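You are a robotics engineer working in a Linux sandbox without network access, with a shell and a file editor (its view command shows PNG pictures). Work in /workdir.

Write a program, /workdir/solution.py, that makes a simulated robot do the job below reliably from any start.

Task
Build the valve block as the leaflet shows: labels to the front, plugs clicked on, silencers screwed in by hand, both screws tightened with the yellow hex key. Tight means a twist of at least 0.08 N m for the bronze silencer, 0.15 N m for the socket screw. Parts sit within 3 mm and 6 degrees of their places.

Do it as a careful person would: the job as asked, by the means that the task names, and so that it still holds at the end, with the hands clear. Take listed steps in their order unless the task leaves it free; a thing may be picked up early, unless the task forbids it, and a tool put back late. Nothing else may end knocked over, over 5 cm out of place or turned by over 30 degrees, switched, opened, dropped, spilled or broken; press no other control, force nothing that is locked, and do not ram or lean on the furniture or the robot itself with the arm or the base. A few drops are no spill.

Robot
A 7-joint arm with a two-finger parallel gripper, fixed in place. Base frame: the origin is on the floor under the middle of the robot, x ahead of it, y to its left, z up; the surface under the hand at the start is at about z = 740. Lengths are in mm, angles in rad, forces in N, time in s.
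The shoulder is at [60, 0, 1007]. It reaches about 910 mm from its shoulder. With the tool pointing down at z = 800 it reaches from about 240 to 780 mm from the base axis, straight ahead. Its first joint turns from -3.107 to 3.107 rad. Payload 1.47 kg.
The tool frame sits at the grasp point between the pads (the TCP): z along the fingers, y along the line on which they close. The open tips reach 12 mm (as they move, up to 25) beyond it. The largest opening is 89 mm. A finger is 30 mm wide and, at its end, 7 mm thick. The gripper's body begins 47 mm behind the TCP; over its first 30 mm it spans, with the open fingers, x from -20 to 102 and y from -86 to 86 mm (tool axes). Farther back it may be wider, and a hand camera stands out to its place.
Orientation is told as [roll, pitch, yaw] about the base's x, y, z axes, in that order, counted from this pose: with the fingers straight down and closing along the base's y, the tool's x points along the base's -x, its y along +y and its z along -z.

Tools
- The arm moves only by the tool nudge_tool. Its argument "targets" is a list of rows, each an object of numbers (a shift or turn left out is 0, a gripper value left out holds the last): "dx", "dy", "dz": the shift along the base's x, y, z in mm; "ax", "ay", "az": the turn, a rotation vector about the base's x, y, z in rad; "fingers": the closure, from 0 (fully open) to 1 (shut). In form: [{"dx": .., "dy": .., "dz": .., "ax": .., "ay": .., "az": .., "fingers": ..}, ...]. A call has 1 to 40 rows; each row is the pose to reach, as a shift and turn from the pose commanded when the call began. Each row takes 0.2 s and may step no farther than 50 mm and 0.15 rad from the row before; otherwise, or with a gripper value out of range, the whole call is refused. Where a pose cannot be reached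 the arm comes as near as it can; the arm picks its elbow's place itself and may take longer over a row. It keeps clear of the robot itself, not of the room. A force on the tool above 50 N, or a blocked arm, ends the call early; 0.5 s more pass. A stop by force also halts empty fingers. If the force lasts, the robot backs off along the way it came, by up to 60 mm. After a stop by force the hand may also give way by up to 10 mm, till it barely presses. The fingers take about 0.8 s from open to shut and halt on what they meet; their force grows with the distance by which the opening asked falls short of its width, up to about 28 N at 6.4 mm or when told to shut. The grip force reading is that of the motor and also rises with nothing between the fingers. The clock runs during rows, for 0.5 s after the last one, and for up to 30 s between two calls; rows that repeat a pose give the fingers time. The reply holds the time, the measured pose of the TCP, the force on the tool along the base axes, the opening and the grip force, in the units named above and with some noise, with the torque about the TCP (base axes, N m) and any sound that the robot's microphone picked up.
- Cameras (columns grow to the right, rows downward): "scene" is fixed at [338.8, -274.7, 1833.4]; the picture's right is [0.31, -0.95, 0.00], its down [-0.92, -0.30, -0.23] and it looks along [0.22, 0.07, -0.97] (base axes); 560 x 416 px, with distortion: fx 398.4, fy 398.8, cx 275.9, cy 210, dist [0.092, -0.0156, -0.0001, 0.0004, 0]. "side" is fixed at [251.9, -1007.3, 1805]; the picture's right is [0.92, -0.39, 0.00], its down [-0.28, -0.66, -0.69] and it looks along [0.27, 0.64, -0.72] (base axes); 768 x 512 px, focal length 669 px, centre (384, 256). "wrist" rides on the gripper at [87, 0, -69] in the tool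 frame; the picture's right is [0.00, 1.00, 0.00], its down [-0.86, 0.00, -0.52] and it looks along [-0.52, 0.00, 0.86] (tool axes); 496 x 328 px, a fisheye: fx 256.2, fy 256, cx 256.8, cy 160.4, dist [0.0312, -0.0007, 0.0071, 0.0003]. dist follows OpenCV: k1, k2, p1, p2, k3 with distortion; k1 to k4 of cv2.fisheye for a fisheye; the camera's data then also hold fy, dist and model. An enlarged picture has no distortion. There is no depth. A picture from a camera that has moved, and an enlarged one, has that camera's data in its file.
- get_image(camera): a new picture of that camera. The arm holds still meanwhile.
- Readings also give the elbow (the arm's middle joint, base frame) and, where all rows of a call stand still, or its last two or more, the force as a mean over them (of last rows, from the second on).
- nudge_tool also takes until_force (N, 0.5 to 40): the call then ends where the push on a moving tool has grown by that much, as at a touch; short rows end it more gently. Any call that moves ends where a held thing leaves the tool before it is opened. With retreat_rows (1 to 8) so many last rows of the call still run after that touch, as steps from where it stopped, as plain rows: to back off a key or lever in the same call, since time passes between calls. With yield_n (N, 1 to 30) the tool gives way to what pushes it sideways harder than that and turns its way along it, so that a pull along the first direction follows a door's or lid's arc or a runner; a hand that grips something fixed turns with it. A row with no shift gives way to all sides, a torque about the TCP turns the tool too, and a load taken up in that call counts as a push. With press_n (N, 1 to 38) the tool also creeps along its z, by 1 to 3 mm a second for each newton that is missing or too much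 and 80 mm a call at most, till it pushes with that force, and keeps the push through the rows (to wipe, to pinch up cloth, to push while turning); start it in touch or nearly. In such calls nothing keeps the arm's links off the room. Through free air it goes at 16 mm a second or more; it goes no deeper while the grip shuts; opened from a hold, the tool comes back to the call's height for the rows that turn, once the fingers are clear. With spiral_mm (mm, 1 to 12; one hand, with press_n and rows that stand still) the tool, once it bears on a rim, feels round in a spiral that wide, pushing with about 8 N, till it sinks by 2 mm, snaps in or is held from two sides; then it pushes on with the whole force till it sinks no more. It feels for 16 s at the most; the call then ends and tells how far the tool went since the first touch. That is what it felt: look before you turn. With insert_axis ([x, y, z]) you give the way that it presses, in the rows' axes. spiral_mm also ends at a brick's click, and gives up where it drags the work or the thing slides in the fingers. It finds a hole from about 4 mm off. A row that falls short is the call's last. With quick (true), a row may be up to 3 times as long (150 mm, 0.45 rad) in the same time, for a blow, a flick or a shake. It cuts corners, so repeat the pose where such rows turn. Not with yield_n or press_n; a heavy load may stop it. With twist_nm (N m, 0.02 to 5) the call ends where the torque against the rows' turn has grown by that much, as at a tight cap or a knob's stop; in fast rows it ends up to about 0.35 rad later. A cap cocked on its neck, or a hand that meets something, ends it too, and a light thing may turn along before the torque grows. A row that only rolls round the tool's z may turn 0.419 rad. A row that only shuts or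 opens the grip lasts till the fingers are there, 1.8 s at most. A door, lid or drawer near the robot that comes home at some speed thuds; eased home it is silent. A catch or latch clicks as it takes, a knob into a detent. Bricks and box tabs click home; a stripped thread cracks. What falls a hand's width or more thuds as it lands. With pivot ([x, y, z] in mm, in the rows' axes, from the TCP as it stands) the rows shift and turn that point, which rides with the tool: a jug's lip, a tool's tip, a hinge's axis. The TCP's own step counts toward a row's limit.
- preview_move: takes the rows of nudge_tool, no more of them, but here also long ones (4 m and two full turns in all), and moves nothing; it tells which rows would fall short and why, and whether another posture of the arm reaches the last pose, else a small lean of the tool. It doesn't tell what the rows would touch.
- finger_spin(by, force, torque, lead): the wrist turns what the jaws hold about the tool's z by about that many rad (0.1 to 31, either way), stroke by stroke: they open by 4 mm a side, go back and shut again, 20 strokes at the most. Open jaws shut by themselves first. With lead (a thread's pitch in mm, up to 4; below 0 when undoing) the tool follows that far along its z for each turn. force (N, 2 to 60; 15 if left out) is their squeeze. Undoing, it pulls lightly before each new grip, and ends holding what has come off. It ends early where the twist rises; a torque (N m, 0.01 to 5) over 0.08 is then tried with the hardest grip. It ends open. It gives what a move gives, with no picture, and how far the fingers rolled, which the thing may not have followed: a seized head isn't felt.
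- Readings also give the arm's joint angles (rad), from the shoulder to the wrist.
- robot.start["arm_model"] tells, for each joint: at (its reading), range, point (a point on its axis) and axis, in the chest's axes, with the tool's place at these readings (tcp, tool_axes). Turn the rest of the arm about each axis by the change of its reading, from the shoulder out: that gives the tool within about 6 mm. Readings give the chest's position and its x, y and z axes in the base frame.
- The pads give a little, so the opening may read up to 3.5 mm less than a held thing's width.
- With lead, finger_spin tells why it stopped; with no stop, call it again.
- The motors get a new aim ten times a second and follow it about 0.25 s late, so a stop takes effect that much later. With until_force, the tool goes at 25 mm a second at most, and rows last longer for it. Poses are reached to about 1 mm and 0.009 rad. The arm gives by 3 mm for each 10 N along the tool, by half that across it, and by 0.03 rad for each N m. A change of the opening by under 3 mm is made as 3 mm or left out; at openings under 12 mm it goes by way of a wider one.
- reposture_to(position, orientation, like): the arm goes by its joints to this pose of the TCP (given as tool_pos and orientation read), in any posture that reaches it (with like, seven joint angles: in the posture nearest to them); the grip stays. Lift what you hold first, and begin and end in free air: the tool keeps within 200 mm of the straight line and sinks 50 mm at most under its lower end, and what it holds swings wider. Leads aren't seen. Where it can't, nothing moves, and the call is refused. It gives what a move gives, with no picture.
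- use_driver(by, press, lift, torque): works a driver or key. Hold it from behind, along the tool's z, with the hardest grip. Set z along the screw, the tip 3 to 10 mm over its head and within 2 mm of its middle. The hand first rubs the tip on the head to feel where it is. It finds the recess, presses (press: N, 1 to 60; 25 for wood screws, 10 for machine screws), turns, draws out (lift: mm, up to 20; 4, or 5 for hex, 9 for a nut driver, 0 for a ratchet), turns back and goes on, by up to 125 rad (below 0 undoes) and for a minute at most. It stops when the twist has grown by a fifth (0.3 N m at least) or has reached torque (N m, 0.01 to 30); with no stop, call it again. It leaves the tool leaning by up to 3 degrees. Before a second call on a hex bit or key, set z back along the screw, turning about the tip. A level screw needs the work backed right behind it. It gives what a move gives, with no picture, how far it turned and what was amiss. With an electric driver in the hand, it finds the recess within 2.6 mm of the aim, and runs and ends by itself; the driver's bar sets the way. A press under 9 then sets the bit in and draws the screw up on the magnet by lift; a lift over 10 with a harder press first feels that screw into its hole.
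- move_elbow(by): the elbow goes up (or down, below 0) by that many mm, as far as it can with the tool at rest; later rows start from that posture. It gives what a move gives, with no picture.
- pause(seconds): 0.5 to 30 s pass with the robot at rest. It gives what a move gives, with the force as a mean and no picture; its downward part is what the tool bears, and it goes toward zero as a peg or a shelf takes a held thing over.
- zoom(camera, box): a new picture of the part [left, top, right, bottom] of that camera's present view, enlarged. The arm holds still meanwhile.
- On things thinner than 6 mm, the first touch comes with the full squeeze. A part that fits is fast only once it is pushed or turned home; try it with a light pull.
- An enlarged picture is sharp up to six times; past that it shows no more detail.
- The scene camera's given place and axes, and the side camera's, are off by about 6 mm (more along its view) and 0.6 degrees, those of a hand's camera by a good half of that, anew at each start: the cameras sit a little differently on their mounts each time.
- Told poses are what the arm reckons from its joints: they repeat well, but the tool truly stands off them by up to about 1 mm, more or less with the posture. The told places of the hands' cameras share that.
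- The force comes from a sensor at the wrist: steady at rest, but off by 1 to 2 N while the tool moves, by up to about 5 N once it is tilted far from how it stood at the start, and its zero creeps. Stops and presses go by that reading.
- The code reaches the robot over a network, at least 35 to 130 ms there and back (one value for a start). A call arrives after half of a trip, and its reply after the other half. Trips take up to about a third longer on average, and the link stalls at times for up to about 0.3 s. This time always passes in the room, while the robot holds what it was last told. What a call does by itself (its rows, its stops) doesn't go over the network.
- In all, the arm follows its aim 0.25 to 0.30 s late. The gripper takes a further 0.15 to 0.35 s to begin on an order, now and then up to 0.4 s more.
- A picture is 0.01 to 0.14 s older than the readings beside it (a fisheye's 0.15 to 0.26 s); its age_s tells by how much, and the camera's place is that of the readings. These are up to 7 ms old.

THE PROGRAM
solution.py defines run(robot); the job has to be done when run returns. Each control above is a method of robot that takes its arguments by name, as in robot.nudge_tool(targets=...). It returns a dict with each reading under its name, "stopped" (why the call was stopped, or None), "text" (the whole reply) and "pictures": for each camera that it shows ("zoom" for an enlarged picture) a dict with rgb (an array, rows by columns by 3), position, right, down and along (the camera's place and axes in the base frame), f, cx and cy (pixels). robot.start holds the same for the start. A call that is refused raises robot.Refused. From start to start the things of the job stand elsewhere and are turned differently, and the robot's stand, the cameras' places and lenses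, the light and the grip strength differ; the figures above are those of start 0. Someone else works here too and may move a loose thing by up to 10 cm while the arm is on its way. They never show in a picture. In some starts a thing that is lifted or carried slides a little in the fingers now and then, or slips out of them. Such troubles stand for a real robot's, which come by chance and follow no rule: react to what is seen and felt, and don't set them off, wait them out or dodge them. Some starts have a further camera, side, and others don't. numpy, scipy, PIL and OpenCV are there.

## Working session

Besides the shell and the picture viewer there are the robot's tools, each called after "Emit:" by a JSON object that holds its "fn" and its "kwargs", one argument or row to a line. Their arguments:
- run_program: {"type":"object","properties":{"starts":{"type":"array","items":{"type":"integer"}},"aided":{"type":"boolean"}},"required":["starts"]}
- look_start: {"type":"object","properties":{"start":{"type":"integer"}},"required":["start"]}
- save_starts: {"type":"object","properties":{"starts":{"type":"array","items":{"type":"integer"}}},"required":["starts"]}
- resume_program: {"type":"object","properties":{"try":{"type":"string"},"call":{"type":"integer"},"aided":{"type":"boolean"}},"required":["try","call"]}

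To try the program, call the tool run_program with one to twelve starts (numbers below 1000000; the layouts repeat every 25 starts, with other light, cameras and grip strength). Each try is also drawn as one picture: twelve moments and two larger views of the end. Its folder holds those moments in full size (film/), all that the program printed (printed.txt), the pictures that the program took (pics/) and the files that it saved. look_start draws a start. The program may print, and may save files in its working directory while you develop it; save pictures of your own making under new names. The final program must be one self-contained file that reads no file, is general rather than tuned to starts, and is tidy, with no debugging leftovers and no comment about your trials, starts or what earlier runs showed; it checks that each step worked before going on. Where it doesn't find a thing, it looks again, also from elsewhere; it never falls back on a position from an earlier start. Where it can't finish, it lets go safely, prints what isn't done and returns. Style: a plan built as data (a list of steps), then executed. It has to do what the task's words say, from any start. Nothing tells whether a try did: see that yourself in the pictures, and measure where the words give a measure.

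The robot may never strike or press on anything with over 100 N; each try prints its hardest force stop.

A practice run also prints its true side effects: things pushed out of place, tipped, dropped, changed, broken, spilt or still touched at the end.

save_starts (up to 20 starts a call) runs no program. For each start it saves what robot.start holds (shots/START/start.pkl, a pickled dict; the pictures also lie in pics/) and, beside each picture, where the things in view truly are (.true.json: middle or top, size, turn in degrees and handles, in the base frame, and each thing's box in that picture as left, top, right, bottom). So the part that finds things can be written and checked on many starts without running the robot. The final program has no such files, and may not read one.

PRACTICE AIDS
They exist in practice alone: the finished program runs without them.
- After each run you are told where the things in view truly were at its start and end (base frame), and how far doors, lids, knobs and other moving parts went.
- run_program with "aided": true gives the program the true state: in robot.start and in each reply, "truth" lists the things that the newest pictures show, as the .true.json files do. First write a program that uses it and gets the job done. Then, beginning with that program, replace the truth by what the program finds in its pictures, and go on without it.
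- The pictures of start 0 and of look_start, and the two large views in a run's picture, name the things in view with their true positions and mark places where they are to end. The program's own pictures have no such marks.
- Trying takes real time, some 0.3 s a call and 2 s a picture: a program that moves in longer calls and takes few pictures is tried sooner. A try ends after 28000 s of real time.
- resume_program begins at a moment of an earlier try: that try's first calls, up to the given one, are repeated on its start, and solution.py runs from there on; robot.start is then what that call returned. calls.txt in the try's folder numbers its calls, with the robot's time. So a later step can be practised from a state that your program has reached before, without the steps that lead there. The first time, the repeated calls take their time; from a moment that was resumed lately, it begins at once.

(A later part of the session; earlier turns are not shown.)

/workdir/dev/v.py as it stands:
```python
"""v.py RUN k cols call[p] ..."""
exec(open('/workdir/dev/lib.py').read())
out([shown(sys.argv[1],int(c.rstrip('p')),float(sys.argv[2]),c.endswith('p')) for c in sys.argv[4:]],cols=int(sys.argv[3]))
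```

```bash
cd /workdir; grep -v "noticed\|calib " runs/022_start2/log.txt | sed 's/stopped in row [0-9]*: the //; s/force on the tool changed by as much as was asked/F/; s/torque grew by the amount asked/T/' | cut -c1-170 | sed -n '1,175p'
```

```text
   0    0.0 ==== step 0 find the parts cpu 0
  26   37.9 calibrated 0.304 <[640.   20.3 776. ] yaw -1.58 zz 1.00> <[ 82.    1.3 -70.1] yaw 1.57 zz 0.85>
  26   37.9 ==== step 1 start the left silencer in its port cpu 47
  29   71.4 examined silencer <[ 578.7 -191.5  766. ] yaw -2.64 zz 1.00> P(a531 s1.00 p0.91 e0.91 m258) [(1, 0)]
  29   71.4 pick silencer <[ 578.7 -191.5  766. ] yaw -0.11 zz 1.00> 18 <[ 0.  0. 41.] yaw 1.57 zz -1.00> None
  32   76.2 before closing P(a600 s1.00 p0.87 e0.92 m254) 0.114
  38   84.7 base manifold [-0.04 -0.49 -0.  ] P(a8809 s0.47 p1.00 e0.91 m864)
  38   84.7 held 0 [-0.04  0.48 -0.09][-0.001  0.003  0.   ] P(a581 s0.97 p0.65 e0.81 m168) P(a581 s0.97 p0.65 e0.81 m168)
  42   91.4 rim -0.049 F
  44   92.5 base manifold [ 0.08 -0.28 -0.01] P(a8872 s0.46 p1.00 e0.95 m909)
  44   92.5 held 0 [-0.15 -0.   -0.01][-0.     0.002  0.   ] P(a580 s0.97 p0.66 e0.78 m153) P(a580 s0.97 p0.66 e0.78 m153)
  46   96.8 tap [0. 0. 0.] [ 0.03 -0.23  5.7 ] [ 0.2  0.1 -0.2]
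  49  100.7 tap [1.5 0.  0. ] [-0.45 -0.22  4.2 ] [-0.3  1.7 -2.7]
  49  100.7 home 4.188 []
  51  105.5 wind 1.440 -0.030 [ 0.1  0.3 -2.8] None
  54  108.0 measured silencer [-0.62 -0.52 -0.02] [-0.07 -0.17 -0.09][ 0.001  0.001 -0.001] P(a546 s1.00 p0.82 e0.93 m262)
  54  108.0 ==== step 2 screw the left silencer tight by hand cpu 52
  57  112.8 measured silencer [-0.31 -0.32  0.  ] [-0.04  0.05  3.66][-0.    -0.     0.002] P(a555 s1.00 p0.87 e0.94 m272)
  60  125.8 wind 3.796 0.031 [-3.  -1.1  0.3] None
  65  142.4 wind 3.796 0.002 [-3.7  0.3  0. ] None
  70  158.0 wind 3.796 0.001 [-3.4 -0.9  0.2] None
  75  175.0 wind 3.796 0.032 [-3.1 -0.6  0.2] None
  80  189.2 wind 2.206 -0.070 [-1.3 -0.3  0. ] T
  81  190.2 wind 2.241 0.081 [-2.9 -0.4  1. ] None
  82  191.2 wind 2.276 0.091 [-2.9 -0.7  0.7] None
  83  192.3 wind 2.311 0.101 [-3.1 -1.5  0.8] None
  84  193.3 wind 2.346 0.101 [-2.8 -1.   0.9] None
  85  194.4 wind 2.381 0.090 [-0.3  0.1 -0.1] None
  86  195.4 wind 2.416 0.110 [-0.2  0.1 -0.1] None
  87  196.5 wind 2.451 0.100 [-0.1  0.   0. ] None
  88  197.5 wind 2.486 0.080 [ 0.  -0.2  0.3] None
  89  198.6 wind 2.521 0.070 [-0.2 -0.1 -0.2] None
  90  199.6 wind 2.556 0.100 [ 0.  -0.2  0. ] None
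  91  200.7 wind 2.591 0.100 [-0.1  0.1  0. ] None
  92  201.7 wind 2.626 0.120 [ 0.2  0.1 -0.2] None
  93  202.8 wind 2.661 0.090 [-0.2  0.  -0.2] None
  94  203.8 wind 2.696 0.140 [ 0.4 -0.3  0. ] None
  95  204.9 wind 2.731 0.140 [0.  0.2 0.1] None
  96  205.9 wind 2.766 0.130 [0.  0.3 0.2] None
  97  206.9 wind 2.801 0.150 [-0.1  0.   0.3] None
 101  211.1 measured silencer [-1.09  0.04 -0.  ] [ 0.04 -0.1   0.37][ 0.     0.    -0.002] P(a559 s1.00 p0.85 e0.91 m256)
 101  211.1 ==== step 3 start the right silencer in its port cpu 53
 105  216.2 examined silencer <[ 587.  -232.3  765.9] yaw -0.32 zz 1.00> P(a530 s1.00 p0.92 e0.89 m250) [(2, 0)]
 105  216.2 pick silencer <[ 587.  -232.3  765.9] yaw -2.81 zz 1.00> 18 <[ 0.  0. 41.] yaw 1.57 zz -1.00> None
 108  221.1 before closing P(a600 s1.00 p0.88 e0.93 m260) 0.124
 113  227.4 base manifold [ 0.54 -0.27 -0.02] P(a6287 s0.34 p1.00 e0.93 m665)
 113  227.4 held 0 [-0.01  0.4  -0.04][-0.     0.003 -0.   ] P(a581 s0.97 p0.69 e0.84 m187) P(a581 s0.97 p0.69 e0.84 m187)
 117  233.9 rim -0.342 F
 119  234.9 base manifold [ 0.58 -0.42 -0.04] P(a5670 s0.32 p0.98 e0.92 m647)
 119  234.9 held 0 [-0.31  0.06 -0.01][ 0.     0.003 -0.   ] P(a580 s0.96 p0.68 e0.80 m163) P(a580 s0.96 p0.68 e0.80 m163)
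 122  240.9 tap [0. 0. 0.] [-0.36 -0.08  4.23] [ 0.  -0.2 -0.1]
 122  240.9 home 4.189 []
 124  245.8 wind 1.702 0.001 [-4.9  1.7  3.9] None
 127  248.6 measured silencer [0.24 0.49 0.  ] [ 0.06 -0.25 -0.05][ 0.001  0.001 -0.001] P(a547 s1.00 p0.87 e0.89 m247)
 127  248.6 ==== step 4 screw the right silencer tight by hand cpu 57
 130  254.6 measured silencer [ 0.91 -0.11  0.02] [ 0.04 -0.04  3.94][ 0.    -0.     0.001] P(a556 s1.00 p0.88 e0.92 m263)
 133  267.3 wind 3.665 -0.030 [ 1.1 -0.1 -1.9] None
 138  285.1 wind 3.665 0.021 [-1.   2.7  0.3] None
 143  303.0 wind 3.665 0.020 [-1.3  2.8  0.3] None
 148  319.4 wind 3.665 -0.031 [ 1.2 -0.1 -1.7] None
 153  334.3 wind 2.225 -0.100 [-0.6 -0.1  0.2] T
 154  336.1 wind 2.260 0.090 [ 1.4 -0.5 -1.8] None
 155  337.1 wind 2.295 0.100 [ 0.5  0.1 -2.8] None
 156  338.2 wind 2.330 0.080 [ 0.3  0.3 -2.8] None
 157  339.2 wind 2.365 0.070 [ 0.5  0.  -2.7] None
 158  340.3 wind 2.400 0.030 [ 0.2  0.3 -2.6] None
 159  341.3 wind 2.435 0.060 [ 0.1  0.1 -0.6] None
 160  342.4 wind 2.470 0.070 [-0.2 -0.3 -0.1] None
 161  343.4 wind 2.505 0.100 [-0.3 -0.1  0.1] None
 162  344.4 wind 2.540 0.100 [ 0.4  0.3 -0.2] None
 163  345.5 wind 2.575 0.100 [0.2 0.3 0. ] None
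 164  346.6 wind 2.610 0.120 [0.4 0.1 0. ] None
 165  347.6 wind 2.645 0.120 [ 0.2 -0.2  0.1] None
 166  348.6 wind 2.680 0.110 [ 0.1 -0.1  0. ] None
 167  349.7 wind 2.715 0.110 [ 0.2 -0.1  0. ] None
 168  350.7 wind 2.750 0.140 [-0.1  0.   0.2] None
 172  354.8 measured silencer [ 0.03 -0.19  0.  ] [ 0.09 -0.19  0.08][-0. -0.  0.] P(a551 s1.00 p0.87 e0.89 m246)
 172  354.8 ==== step 5 put a valve on station 1 cpu 58
 175  362.2 examined valve <[740.1 182.  740. ] yaw -0.86 zz 1.00> P(a1921 s1.00 p0.97 e0.96 m631) [(494, 43), (494, 43), (530, 4)]
 175  362.2 pick valve <[740.1 182.  740. ] yaw -0.86 zz 1.00> 52 <[ 0.   0.  32.3] yaw 3.14 zz -1.00> None
 178  369.0 before closing P(a2084 s1.00 p0.99 e0.97 m702) 0.259
 184  376.8 base manifold [-0.08  0.08 -0.  ] P(a6885 s0.51 p1.00 e0.84 m673)
 184  376.8 held 0 [ 0.5   0.49 -0.05][0.    0.006 0.001] P(a1848 s0.88 p0.99 e0.89 m553) P(a1848 s0.88 p0.99 e0.89 m553)
 187  382.9 rim 1.035 F
 189  384.0 base manifold [-0.02 -0.14  0.01] P(a7556 s0.50 p0.99 e0.76 m616)
 189  384.0 held 0 [0.99 0.19 0.03][ 0.001 -0.006  0.001] P(a1695 s0.88 p0.99 e0.77 m411) P(a1695 s0.88 p0.99 e0.77 m411)
 192  389.9 tap [0. 0. 0.] [ 0.52 -0.72  5.2 ] [ 0.1 -0.3 -0.8]
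 195  395.0 tap [1.3 0.  0. ] [ 0.46 -1.42 -1.  ] [ 0.9 -0.3  1.7]
 196  397.1 home -1.080 []
 199  399.6 measured valve [ 0.32 -0.4   0.03] [0.31 0.05 0.03][ 0.003 -0.004  0.003] P(a1811 s1.00 p1.00 e0.87 m522)
 199  399.6 ==== step 6 put a valve on station 2 cpu 66
 202  408.2 examined valve <[688.  275.9 740. ] yaw -2.16 zz 1.00> P(a1914 s1.00 p0.99 e0.96 m642) [(525, 4), (537, 41), (539, 41)]
 202  408.2 pick valve <[688.1 276.  740. ] yaw -2.16 zz 1.00> 52 <[ 0.   0.  32.3] yaw -0.00 zz -1.00> None
 205  414.8 before closing P(a2094 s1.00 p0.99 e0.95 m605) 0.349
 211  422.6 base manifold [-0.59 -0.03  0.01] P(a4695 s0.35 p1.00 e0.85 m550)
 211  422.6 held 0 [ 0.19  0.45 -0.04][-0.002  0.    -0.001] P(a1842 s0.88 p0.99 e0.92 m556) P(a1842 s0.88 p0.99 e0.92 m556)
 215  430.2 rim 0.749 F
 217  431.3 base manifold [-0.46  0.1   0.03] P(a3386 s0.28 p0.96 e0.86 m474)
 217  431.3 held 0 [ 0.57 -0.02  0.03][-0.002  0.005 -0.   ] P(a1855 s0.89 p0.99 e0.78 m431) P(a1855 s0.89 p0.99 e0.78 m431)
 220  438.4 tap [0. 0. 0.] [0.23 0.71 6.01] [-0.1  0.3 -1.1]
 223  443.6 tap [1.3 0.  0. ] [ 0.33  1.01 -0.79] [0.1 0.6 0.5]
 224  445.5 home -0.762 []
 227  447.8 measured valve [-0.54  0.07  0.01] [-0.37  0.49  0.1 ][ 0.007 -0.004 -0.002] P(a1964 s1.00 p1.00 e0.87 m561)
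 227  447.8 ==== step 7 put a valve on station 3 cpu 74
 230  452.8 examined valve <[682.3 392.5 740. ] yaw -1.49 zz 1.00> P(a2059 s1.00 p0.99 e0.98 m642) [(439, 43), (482, 37)]
 230  452.8 pick valve <[682.3 392.5 740. ] yaw -1.49 zz 1.00> 52 <[ 2.3  0.  32.1] yaw 0.00 zz -0.98> None
 233  459.5 before closing P(a2149 s1.00 p1.00 e0.91 m601) 0.960
 239  469.1 base manifold [-0.44 -0.26  0.  ] P(a6010 s0.40 p0.94 e0.77 m470)
 239  469.1 held 0 [0.73 0.43 0.08][-0.     0.013 -0.003] P(a1910 s0.89 p0.99 e0.87 m478) P(a1910 s0.89 p0.99 e0.87 m478)
 242  475.9 rim 0.883 F
 244  477.0 base manifold [-0.64 -0.26  0.02] P(a4891 s0.35 p0.90 e0.84 m363)
 244  477.0 held 0 [ 1.07 -0.06  0.05][-0.001 -0.014 -0.001] P(a1926 s0.90 p0.99 e0.68 m355) P(a1926 s0.90 p0.99 e0.68 m355)
 247  484.5 tap [0. 0. 0.] [ 0.43 -0.51  7.09] [-0.3  0.1  0.4]
 251  490.7 tap [1.3 0.  0. ] [ 0.72  1.26 -1.01] [0.  0.5 0.4]
 252  492.7 home -1.080 []
 255  495.0 measured valve [-0.6  -0.53 -0.02] [-0.08  0.47 -0.08][ 0.006  0.001 -0.008] P(a2059 s1.00 p1.00 e0.89 m586)
 255  495.0 ==== step 8 put the blanking block on station 4 cpu 83
 258  499.1 examined blanking block <[565.4 467.  740. ] yaw -1.06 zz 1.00> P(a1962 s1.00 p1.00 e1.00 m454) [(0, 0), (0, 56), (60, 40), (61, 62)]
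 261  504.7 examined blanking block <[566.2 466.7 740. ] yaw 2.08 zz 1.00> P(a1439 s1.00 p0.95 e0.77 m354) [(8, 56), (107, 40), (116, 62), (118, 62)]
 264  511.2 examined blanking block <[566.1 467.8 740. ] yaw 2.08 zz 1.00> P(a1487 s1.00 p0.97 e0.92 m407) [(8, 0), (106, 40), (111, 40), (127, 56), (269, 62), (1176, 53)
 267  516.0 examined blanking block <[566.5 467.3 739.9] yaw 2.08 zz 1.00> P(a1959 s1.00 p1.00 e1.00 m454) [(126, 56), (162, 40), (302, 62), (310, 62)]
 267  516.0 pick blanking block <[566.6 467.3 739.9] yaw 2.08 zz 1.00> 52 <[ 0.   0.  32.3] yaw -0.00 zz -1.00> None
 270  521.7 before closing P(a2129 s1.00 p1.00 e0.97 m456) 0.469
 276  531.6 base manifold [-0.07 -0.25  0.02] P(a6388 s0.51 p1.00 e0.83 m606)
 276  531.6 held 0 [0.31 0.45 0.  ][ 0.001 -0.007  0.   ] P(a1875 s0.88 p1.00 e0.93 m410) P(a1875 s0.88 p1.00 e0.93 m410)
 279  538.2 rim 0.860 F
 281  539.3 base manifold [-0.37 -0.49  0.01] P(a6136 s0.47 p0.86 e0.79 m424)
 281  539.3 held 0 [0.68 0.01 0.06][-0.    -0.002 -0.   ] P(a1722 s0.88 p1.00 e0.73 m281) P(a1722 s0.88 p1.00 e0.73 m281)
 284  545.5 tap [0. 0. 0.] [ 1.25 -0.09  7.05] [-0.1  0.3  0.4]
 288  551.6 tap [1.3 0.  0. ] [ 0.52  2.18 -0.95] [-0.4  0.2  0.7]
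 289  553.6 home -0.941 []
 292  555.9 measured blanking block [-0.24 -0.2   0.02] [-0.99  0.45  0.14][ 0.003  0.002 -0.005] P(a1857 s1.00 p1.00 e0.87 m358)
 292  555.9 ==== step 9 put a plug on valve 1 cpu 94
 296  562.0 examined plug <[500.4 127.8 740.1] yaw 1.44 zz 1.00> P(a574 s1.00 p0.98 e0.82 m140) [(1, 0), (75, 35), (79, 35), (87, 25), (100, 17)]
 296  562.0 pick plug <[500.4 127.7 740.1] yaw -1.71 zz 1.00> 20 <[ 0.  0. 31.] yaw -0.00 zz -1.00> None
 299  568.9 before closing P(a618 s1.00 p0.97 e0.78 m132) 1.241
 304  575.3 base valve [-0.85  0.14 -0.  ] P(a1641 s0.99 p0.98 e0.97 m456)
 304  575.3 held 0 [0.24 0.35 0.03][-0.001  0.049 -0.   ] P(a558 s0.90 p0.96 e0.86 m147) P(a558 s0.90 p0.96 e0.86 m147)
 308  581.6 rim 0.462 F
 310  582.7 base valve [-0.61 -0.42 -0.01] P(a1125 s0.87 p0.99 e0.96 m287)
 310  582.7 held 0 [-0.02  0.    0.01][-0.     0.016 -0.001] P(a562 s0.90 p0.96 e0.83 m139) P(a562 s0.90 p0.96 e0.83 m139)
 313  587.8 tap [0. 0. 0.] [-0.05 -0.08  1.44] [-0.2  0.1  0.8]
 314  592.7 >> heard: snap
 314  592.7 home -0.375 ['heard: snap']
 317  595.2 measured plug [-0.74  0.03  0.01] [0.59 0.39 0.05][ 0.007 -0.002 -0.019] P(a597 s1.00 p0.99 e0.80 m136)
 317  595.2 ==== step 10 see that plug 1 has clicked on cpu 101
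 317  595.2 ==== step 11 put a plug on valve 2 cpu 101
 319  599.6 examined plug <[665.4 220.7 740.1] yaw -1.71 zz 1.00> P(a574 s1.00 p0.98 e0.78 m129) [(2, 0), (51, 35), (68, 35), (68, 34), (75, 25), (77, 37), (89, 17)]
 319  599.6 pick plug <[665.4 220.7 740.1] yaw -1.71 zz 1.00> 20 <[ 0.  0. 31.] yaw -0.00 zz -1.00> None
 322  607.4 before closing P(a619 s1.00 p0.96 e0.78 m131) 0.926
 328  615.1 base valve [-0.21  0.48  0.  ] P(a1645 s0.99 p0.98 e0.98 m468)
 328  615.1 held 0 [-0.15  0.46 -0.02][-0.001 -0.011 -0.   ] P(a551 s0.89 p0.96 e0.78 m124) P(a551 s0.89 p0.96 e0.78 m124)
 332  626.2 rim 0.140 F
 334  627.2 base valve [-0.21  0.39 -0.  ] P(a1250 s0.88 p0.99 e0.95 m315)
 334  627.2 held 0 [ 0.15  0.09 -0.  ][-0.     0.008 -0.001] P(a551 s0.89 p0.97 e0.80 m132) P(a551 s0.89 p0.97 e0.80 m132)
 337  631.4 tap [0. 0. 0.] [ 0.51 -0.88  6.4 ] [-0.2  0.7  0.2]
 340  635.2 tap [0.9 0.  0. ] [0.51 1.22 7.1 ] [0.  0.5 0.8]
 344  640.0 tap [-0.9  0.   0. ] [-0.39 -0.68  6.4 ] [-0.6  0.4  0.4]
 348  644.8 tap [0.45 0.78 0.  ] [-0.39  0.82  6.5 ] [-0.1  0.2  0.2]
 351  648.6 tap [-0.45 -0.78  0.  ] [ 0.81 -0.08  6.5 ] [-0.2  0.1  0.1]
 354  653.2 tap [-0.45  0.78  0.  ] [-0.69 -0.38  1.2 ] [-0.3  0.4  0.5]
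 355  657.9 >> heard: snap
 355  657.9 home -0.107 ['heard: snap']
 358  660.0 measured plug [-0.42  0.44  0.01] [ 0.36 -0.18  0.1 ][-0.002  0.001 -0.008] P(a585 s1.00 p0.99 e0.83 m143)
 358  660.0 ==== step 12 see that plug 2 has clicked on cpu 112
 358  660.0 ==== step 13 put a plug on valve 3 cpu 112
 361  666.0 examined plug <[512.7 198.7 748.9] yaw 3.11 zz -0.00> P(a617 s1.00 p0.98 e0.82 m141) [(2, 0), (50, 31)]
 364  672.0 examined plug <[512.7 198.5 748.9] yaw -2.53 zz -0.00> P(a593 s1.00 p0.97 e0.81 m133) [(1, 0), (103, 32)]
 364  672.0 pick plug <[512.7 198.5 749. ] yaw 0.57 zz -0.00> 20 <[22.2  0.  29.5] yaw 3.14 zz -0.57> <[540. 200. 740.] yaw 1.57 zz 1.00>
 367  679.1 before closing P(a496 s1.00 p0.97 e0.92 m159) 0.236
 372  687.8 held 0 [0.38 0.5  0.04][-0.    -0.004 -0.001] P(a479 s0.96 p0.83 e0.91 m140) P(a479 s0.96 p0.83 e0.91 m140)
 380  699.7 examined plug <[539.9 200.2 740.1] yaw -1.57 zz 1.00> P(a573 s1.00 p0.99 e0.82 m140) [(0, 0), (76, 35), (77, 35), (78, 25), (96, 17)]
 380  699.7 pick plug <[539.9 200.2 740.1] yaw 1.57 zz 1.00> 20 <[ 0.  0. 31.] yaw 3.14 zz -1.00> None
 383  706.1 before closing P(a619 s1.00 p0.98 e0.82 m144) 0.476
 389  713.8 base valve [-0.08 -0.09  0.  ] P(a1610 s1.00 p0.94 e0.95 m430)
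```

```bash
cd /workdir && wc -l src/*.py && cat src/a_geom.py src/b_shape.py src/c_kin.py
```

```text
   76 src/a_geom.py
  156 src/b_shape.py
   63 src/c_kin.py
  269 src/d_view.py
   82 src/e_kinds.py
  178 src/f_world.py
   66 src/g_arm.py
  245 src/h_plan.py
  249 src/i_hand.py
  332 src/j_work.py
   41 src/k_run.py
 1757 total
"""Builds the valve block: silencers, valves, blanking block, plugs, clamp bar and screws.

Lengths are in mm, angles in rad. A pose is a 4 x 4 matrix. The job is the list PLAN at the end of the file.
"""
import functools
import itertools
import math
from collections import namedtuple

import cv2
import numpy as np
from scipy.optimize import least_squares
from scipy.spatial.transform import Rotation

# ---------------------------------------------------------------- poses

X, Y, Z = np.eye(3)


def turn(vector):
    return cv2.Rodrigues(np.asarray(vector, float))[0]


def turn_of(matrix):
    return Rotation.from_matrix(matrix[:3, :3]).as_rotvec()


def pose(place=(0, 0, 0), axes=None):
    result = np.eye(4)
    result[:3, 3] = place
    if axes is not None:
        result[:3, :3] = axes
    return result


def invert(frame):
    return pose(-frame[:3, :3].T @ frame[:3, 3], frame[:3, :3].T)


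def carry(frame, points):
    return np.asarray(points, float) @ frame[:3, :3].T + frame[:3, 3]


def shifted(frame, by):
    return pose(frame[:3, 3] + by, frame[:3, :3])


def swung(frame, about, vector):
    """The pose turned by a rotation vector about a point."""
    return pose(about, turn(vector)) @ shifted(frame, -np.asarray(about))


def twist(six):
    return pose(six[:3], turn(six[3:]))


def twist_of(frame):
    return np.r_[frame[:3, 3], turn_of(frame)]


def wrap(angle, period=2 * math.pi):
    return (angle + period / 2) % period - period / 2


def heading(vector):
    return math.atan2(vector[1], vector[0])


def level(angle):
    return np.array([math.cos(angle), math.sin(angle), 0.0])


def norm(vector):
    return float(np.linalg.norm(vector))


# ---------------------------------------------------------------- shapes

CORNERS = np.array(list(itertools.product((0, 1), repeat=3)))
PAINTS = ('mirror', 'grey', 'white', 'black', 'blue', 'navy', 'red', 'orange', 'yellow', 'brass', 'bronze')
Block = namedtuple('Block', 'low high rounding paint')
Rod = namedtuple('Rod', 'at radius foot top rounding paint')


def block(x, y, foot, top, at=(0, 0), rounding=0.0, paint='grey'):
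    half = np.array([x, y]) / 2
    return Block(np.r_[at - half, foot], np.r_[at + half, top], rounding, paint)


def rod(radius, foot, top, at=(0, 0), rounding=(0.0, 0.0), paint='grey'):
    return Rod(np.array(at, float), radius, foot, top, rounding, paint)


def spread(length, spacing):
    """Evenly spaced shares of a length, each in the middle of its stretch."""
    count = max(1, round(length / spacing))
    return (np.arange(count) + 0.5) / count


def ring(radius, spacing):
    """Level unit vectors to evenly spaced points of a circle."""
    angles = 2 * math.pi * spread(max(2 * math.pi * radius, 8 * spacing), spacing)
    return np.c_[np.cos(angles), np.sin(angles), np.zeros_like(angles)]


def corners_of(piece):
    if isinstance(piece, Block):
        return piece.low + CORNERS * (piece.high - piece.low)
    return np.vstack([np.r_[piece.at, z] + piece.radius * ring(2, 1.05) for z in (piece.foot, piece.top)])


class Shape:
    """A rigid thing made of blocks and upright rods.

    Rims (x, y, z, radius) are the mouths of holes: they show in a picture but hide nothing.
    """

    def __init__(self, *pieces, rims=()):
        self.pieces, self.rims = pieces, rims
        self.blocks = [piece for piece in pieces if isinstance(piece, Block)]
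        self.rods = [piece for piece in pieces if isinstance(piece, Rod)]
        self.hull = np.vstack([corners_of(piece) for piece in pieces])
        self.middle = (self.hull.min(0) + self.hull.max(0)) / 2
        self.radius = np.linalg.norm(self.hull - self.middle, axis=1).max()

    @functools.lru_cache(maxsize=256)
    def skin(self, spacing):
        """Points all over the faces, with the normals, as long as the area that each stands for, and the paints."""
        faces = []
        for low, high, _, paint in self.blocks:
            for axis, side in itertools.product(range(3), (0, 1)):
                shares = [[side] if other == axis else spread(high[other] - low[other], spacing) for other in range(3)]
                points = low + np.array(list(itertools.product(*shares))) * (high - low)
                area = np.prod(np.delete(high - low, axis)) / len(points)
                faces.append((points, np.eye(3)[axis] * (2 * side - 1) * area, paint))
        for at, radius, foot, top, _, paint in self.rods:
            out, heights = ring(radius, spacing), foot + (top - foot) * spread(top - foot, spacing)
            area = 2 * math.pi * radius * (top - foot) / len(out) / len(heights)
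            faces += [(np.r_[at, z] + radius * out, out * area, paint) for z in heights]
            disc = np.vstack([reach * ring(reach, spacing) for reach in radius * spread(radius, spacing)])
            faces += [(np.r_[at, z] + disc, Z * side * math.pi * radius ** 2 / len(disc), paint)
                      for z, side in ((foot, -1), (top, 1))]
        return (np.vstack([points for points, _, _ in faces]),
                np.vstack([np.broadcast_to(normals, points.shape) for points, normals, _ in faces]),
                np.concatenate([np.full(len(points), PAINTS.index(paint)) for points, _, paint in faces]))

    @functools.lru_cache(maxsize=256)
    def creases(self, spacing):
        """Along all edges: the middle of the rounding, the edge's way, the two faces' normals, and the rounding."""
        rows = []

        def add(points, *others):
            rows.append(np.hstack([points] + [np.broadcast_to(other, points.shape) for other in others]))

        for low, high, rounding, _ in self.blocks:
            size = high - low - 2 * rounding
            for corner, axis in itertools.product(CORNERS, range(3)):
                if not corner[axis] and size[axis] > spacing:
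                    way, first, second = np.roll(np.eye(3), -axis, 0)
                    add(low + rounding + corner * size + np.outer(spread(size[axis], spacing), way * size), way,
                        first * (2 * corner - 1), second * (2 * corner - 1), rounding)
        for at, radius, foot, top, roundings, _ in self.rods:
            out = ring(radius, spacing)
            for z, side, rounding in zip((foot, top), (-1, 1), roundings):
                add(np.r_[at, z - side * rounding] + out * (radius - rounding), np.cross(Z, out), out, side * Z, rounding)
        for x, y, z, radius in self.rims:
            out, facing = ring(radius, spacing), Z if z > self.hull[:, 2].min() else -Z
            add((x, y, z) + out * radius, np.cross(Z, out), facing, facing, 0)
        return np.split(np.vstack(rows), 5, axis=1)

    def cloud(self):
        """Points on the faces, edges and corners, for keeping clear of the shape."""
        spacing = max(3.0, self.radius / 30)
        return np.vstack([self.hull, self.skin(spacing)[0], self.creases(spacing)[0]])

    def edges(self, eye, spacing):
        """Points on the edges and outlines that the eye can see, with the edges' ways."""
        cores, ways, first, second, rounding = self.creases(spacing)
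        rays, between = eye - cores, (first + second) / math.sqrt(2)
        grazed = np.cross(ways, rays)
        grazed *= np.sign((grazed * between).sum(1, keepdims=True)) / np.linalg.norm(grazed, axis=1, keepdims=True)
        facing = np.c_[(rays * first).sum(1), (rays * second).sum(1)] > 0
        outline = facing[:, 0] != facing[:, 1]
        keep = outline | (facing[:, 0] & (rounding[:, 0] < 1.5))
        points, ways = [(cores + rounding * np.where(outline[:, None], grazed, between))[keep]], [ways[keep]]
        for at, radius, foot, top, roundings, _ in self.rods:
            off = eye[:2] - at
            heights = np.arange(foot + roundings[0] + spacing / 2, top - roundings[1], spacing)
            for side in (-1, 1) if norm(off) > radius else ():
                angle = heading(off) + side * math.acos(radius / norm(off))
                points.append(np.r_[at, 0] + radius * level(angle) + np.outer(heights, Z))
                ways.append(np.outer(np.ones_like(heights), Z))
        points, ways = np.vstack(points), np.vstack(ways)
        keep = ~self.hides(points, eye, -0.15)
        return points[keep], ways[keep]

    def hides(self, points, eye, grown):
        """Which of the points the shape, grown by a margin, hides from the eye."""
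        rays = eye - points
        rays[np.abs(rays) < 1e-9] = 1e-9
        hidden = np.zeros(len(points), bool)
        for low, high, rounding, _ in self.blocks:
            more = grown - 0.3 * rounding
            if min(high - low) > -2 * more:
                first, second = (low - more - points) / rays, (high + more - points) / rays
                enter, leave = np.minimum(first, second).max(1), np.maximum(first, second).min(1)
                hidden |= np.maximum(enter, 0) < np.minimum(leave, 1)
        square = (rays[:, :2] ** 2).sum(1)
        for at, radius, foot, top, roundings, _ in self.rods:
            more, off = grown - 0.3 * max(roundings), points[:, :2] - at
            nearest = -(off * rays[:, :2]).sum(1) / square
            half = np.sqrt(np.maximum(nearest ** 2 - ((off ** 2).sum(1) - (radius + more) ** 2) / square, 0))
            first, second = (foot - more - points[:, 2]) / rays[:, 2], (top + more - points[:, 2]) / rays[:, 2]
            enter = np.maximum(nearest - half, np.minimum(first, second))
            leave = np.minimum(nearest + half, np.maximum(first, second))
            hidden |= np.maximum(enter, 0) < np.minimum(leave, 1)
        return hidden

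    def distance(self, points):
        """How far each point is from the shape; 0 inside it."""
        nearest = np.full(len(points), np.inf)
        for low, high, _, _ in self.blocks:
            outside = np.maximum(np.maximum(low - points, points - high), 0)
            nearest = np.minimum(nearest, np.linalg.norm(outside, axis=1))
        for at, radius, foot, top, _, _ in self.rods:
            across = np.maximum(np.linalg.norm(points[:, :2] - at, axis=1) - radius, 0)
            along = np.maximum(np.maximum(foot - points[:, 2], points[:, 2] - top), 0)
            nearest = np.minimum(nearest, np.hypot(across, along))
        return nearest


# ---------------------------------------------------------------- the arm's geometry

BENCH = 740.0
SHOULDER = np.array([60.0, 0.0, 1007.0])
UPPER_ARM, FOREARM = (293.0, 52.5), (342.5, -77.5)      # along each link and across it
WRIST_ACROSS, WRIST_ALONG = 76.0, 246.8                 # from the wrist joint to the TCP
STRETCH = 643.0                                         # farthest the wrist joint is sent from the shoulder
ROLL_LIMIT = 2.9                                        # of the last joint, with room to spare
HAND_DOWN = np.diag([-1.0, 1.0, -1.0])


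def joints_for(tool, stretch=STRETCH, roll_limit=ROLL_LIMIT):
    """The elbow-up joint angles that put the tool at this pose, or None."""
    upper, fore = math.hypot(*UPPER_ARM), math.hypot(*FOREARM)
    along = tool[:3, 2]
    root = tool[:3, 3] - WRIST_ALONG * along - SHOULDER
    forearm = np.array([root[0], root[1], 0.0])
    for _ in range(25):
        out = forearm - (forearm @ along) * along
        out /= norm(out) + 1e-9
        wrist = root - WRIST_ACROSS * out
        span = min(max(norm(wrist), 100.0), upper + fore - 1e-3)
        swing = heading(wrist)
        pitch = math.atan2(math.hypot(wrist[0], wrist[1]), wrist[2])
        lift = pitch - math.acos((upper ** 2 + span ** 2 - fore ** 2) / (2 * upper * span))
        drop = pitch + math.acos((fore ** 2 + span ** 2 - upper ** 2) / (2 * fore * span))
        lift, drop = lift - math.atan2(*UPPER_ARM[::-1]), drop - math.atan2(*FOREARM[::-1])
        before = forearm
        forearm = np.array([math.sin(drop) * math.cos(swing), math.sin(drop) * math.sin(swing), math.cos(drop)])
        if norm(forearm - before) < 1e-3:
            break
    else:
        return None
    bend = math.acos(np.clip(forearm @ along, -1, 1))
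    if not 200 < norm(wrist) <= stretch or bend < 0.3:
        return None
    hinge, elbow = np.cross(out, along), np.array([-math.sin(swing), math.cos(swing), 0.0])
    forearm_roll = math.atan2(np.cross(elbow, hinge) @ forearm, elbow @ hinge)
    roll = math.atan2(np.cross(out, tool[:3, 0]) @ along, out @ tool[:3, 0])
    if abs(roll) > roll_limit or abs(forearm_roll) > 1.9:
        return None
    return np.array([swing, lift, 0.0, drop - lift, forearm_roll, bend, roll])


def tool_at(joints):
    """The tool's pose at these joint angles."""
    frame = pose(SHOULDER)
    links = [(Z, (0, 0, 0)), (Y, (0, 0, 0)), (Z, (UPPER_ARM[1], 0, UPPER_ARM[0])),
             (Y, (FOREARM[1], 0, FOREARM[0])), (Z, (0, 0, 0)), (Y, (-WRIST_ACROSS, 0, WRIST_ALONG)), (Z, (0, 0, 0))]
    for (axis, reach), angle in zip(links, joints):
        frame = frame @ pose(axes=turn(axis * angle)) @ pose(reach)
    return frame @ pose(axes=turn(Z * math.pi))


def hand_down(place, yaw):
    return pose(place, turn(Z * yaw) @ HAND_DOWN)


def tip_depth(opening):
    """How far the finger tips reach beyond the TCP at this opening."""
    return math.sqrt(55 ** 2 - (opening / 2 - 9) ** 2) - 30
```

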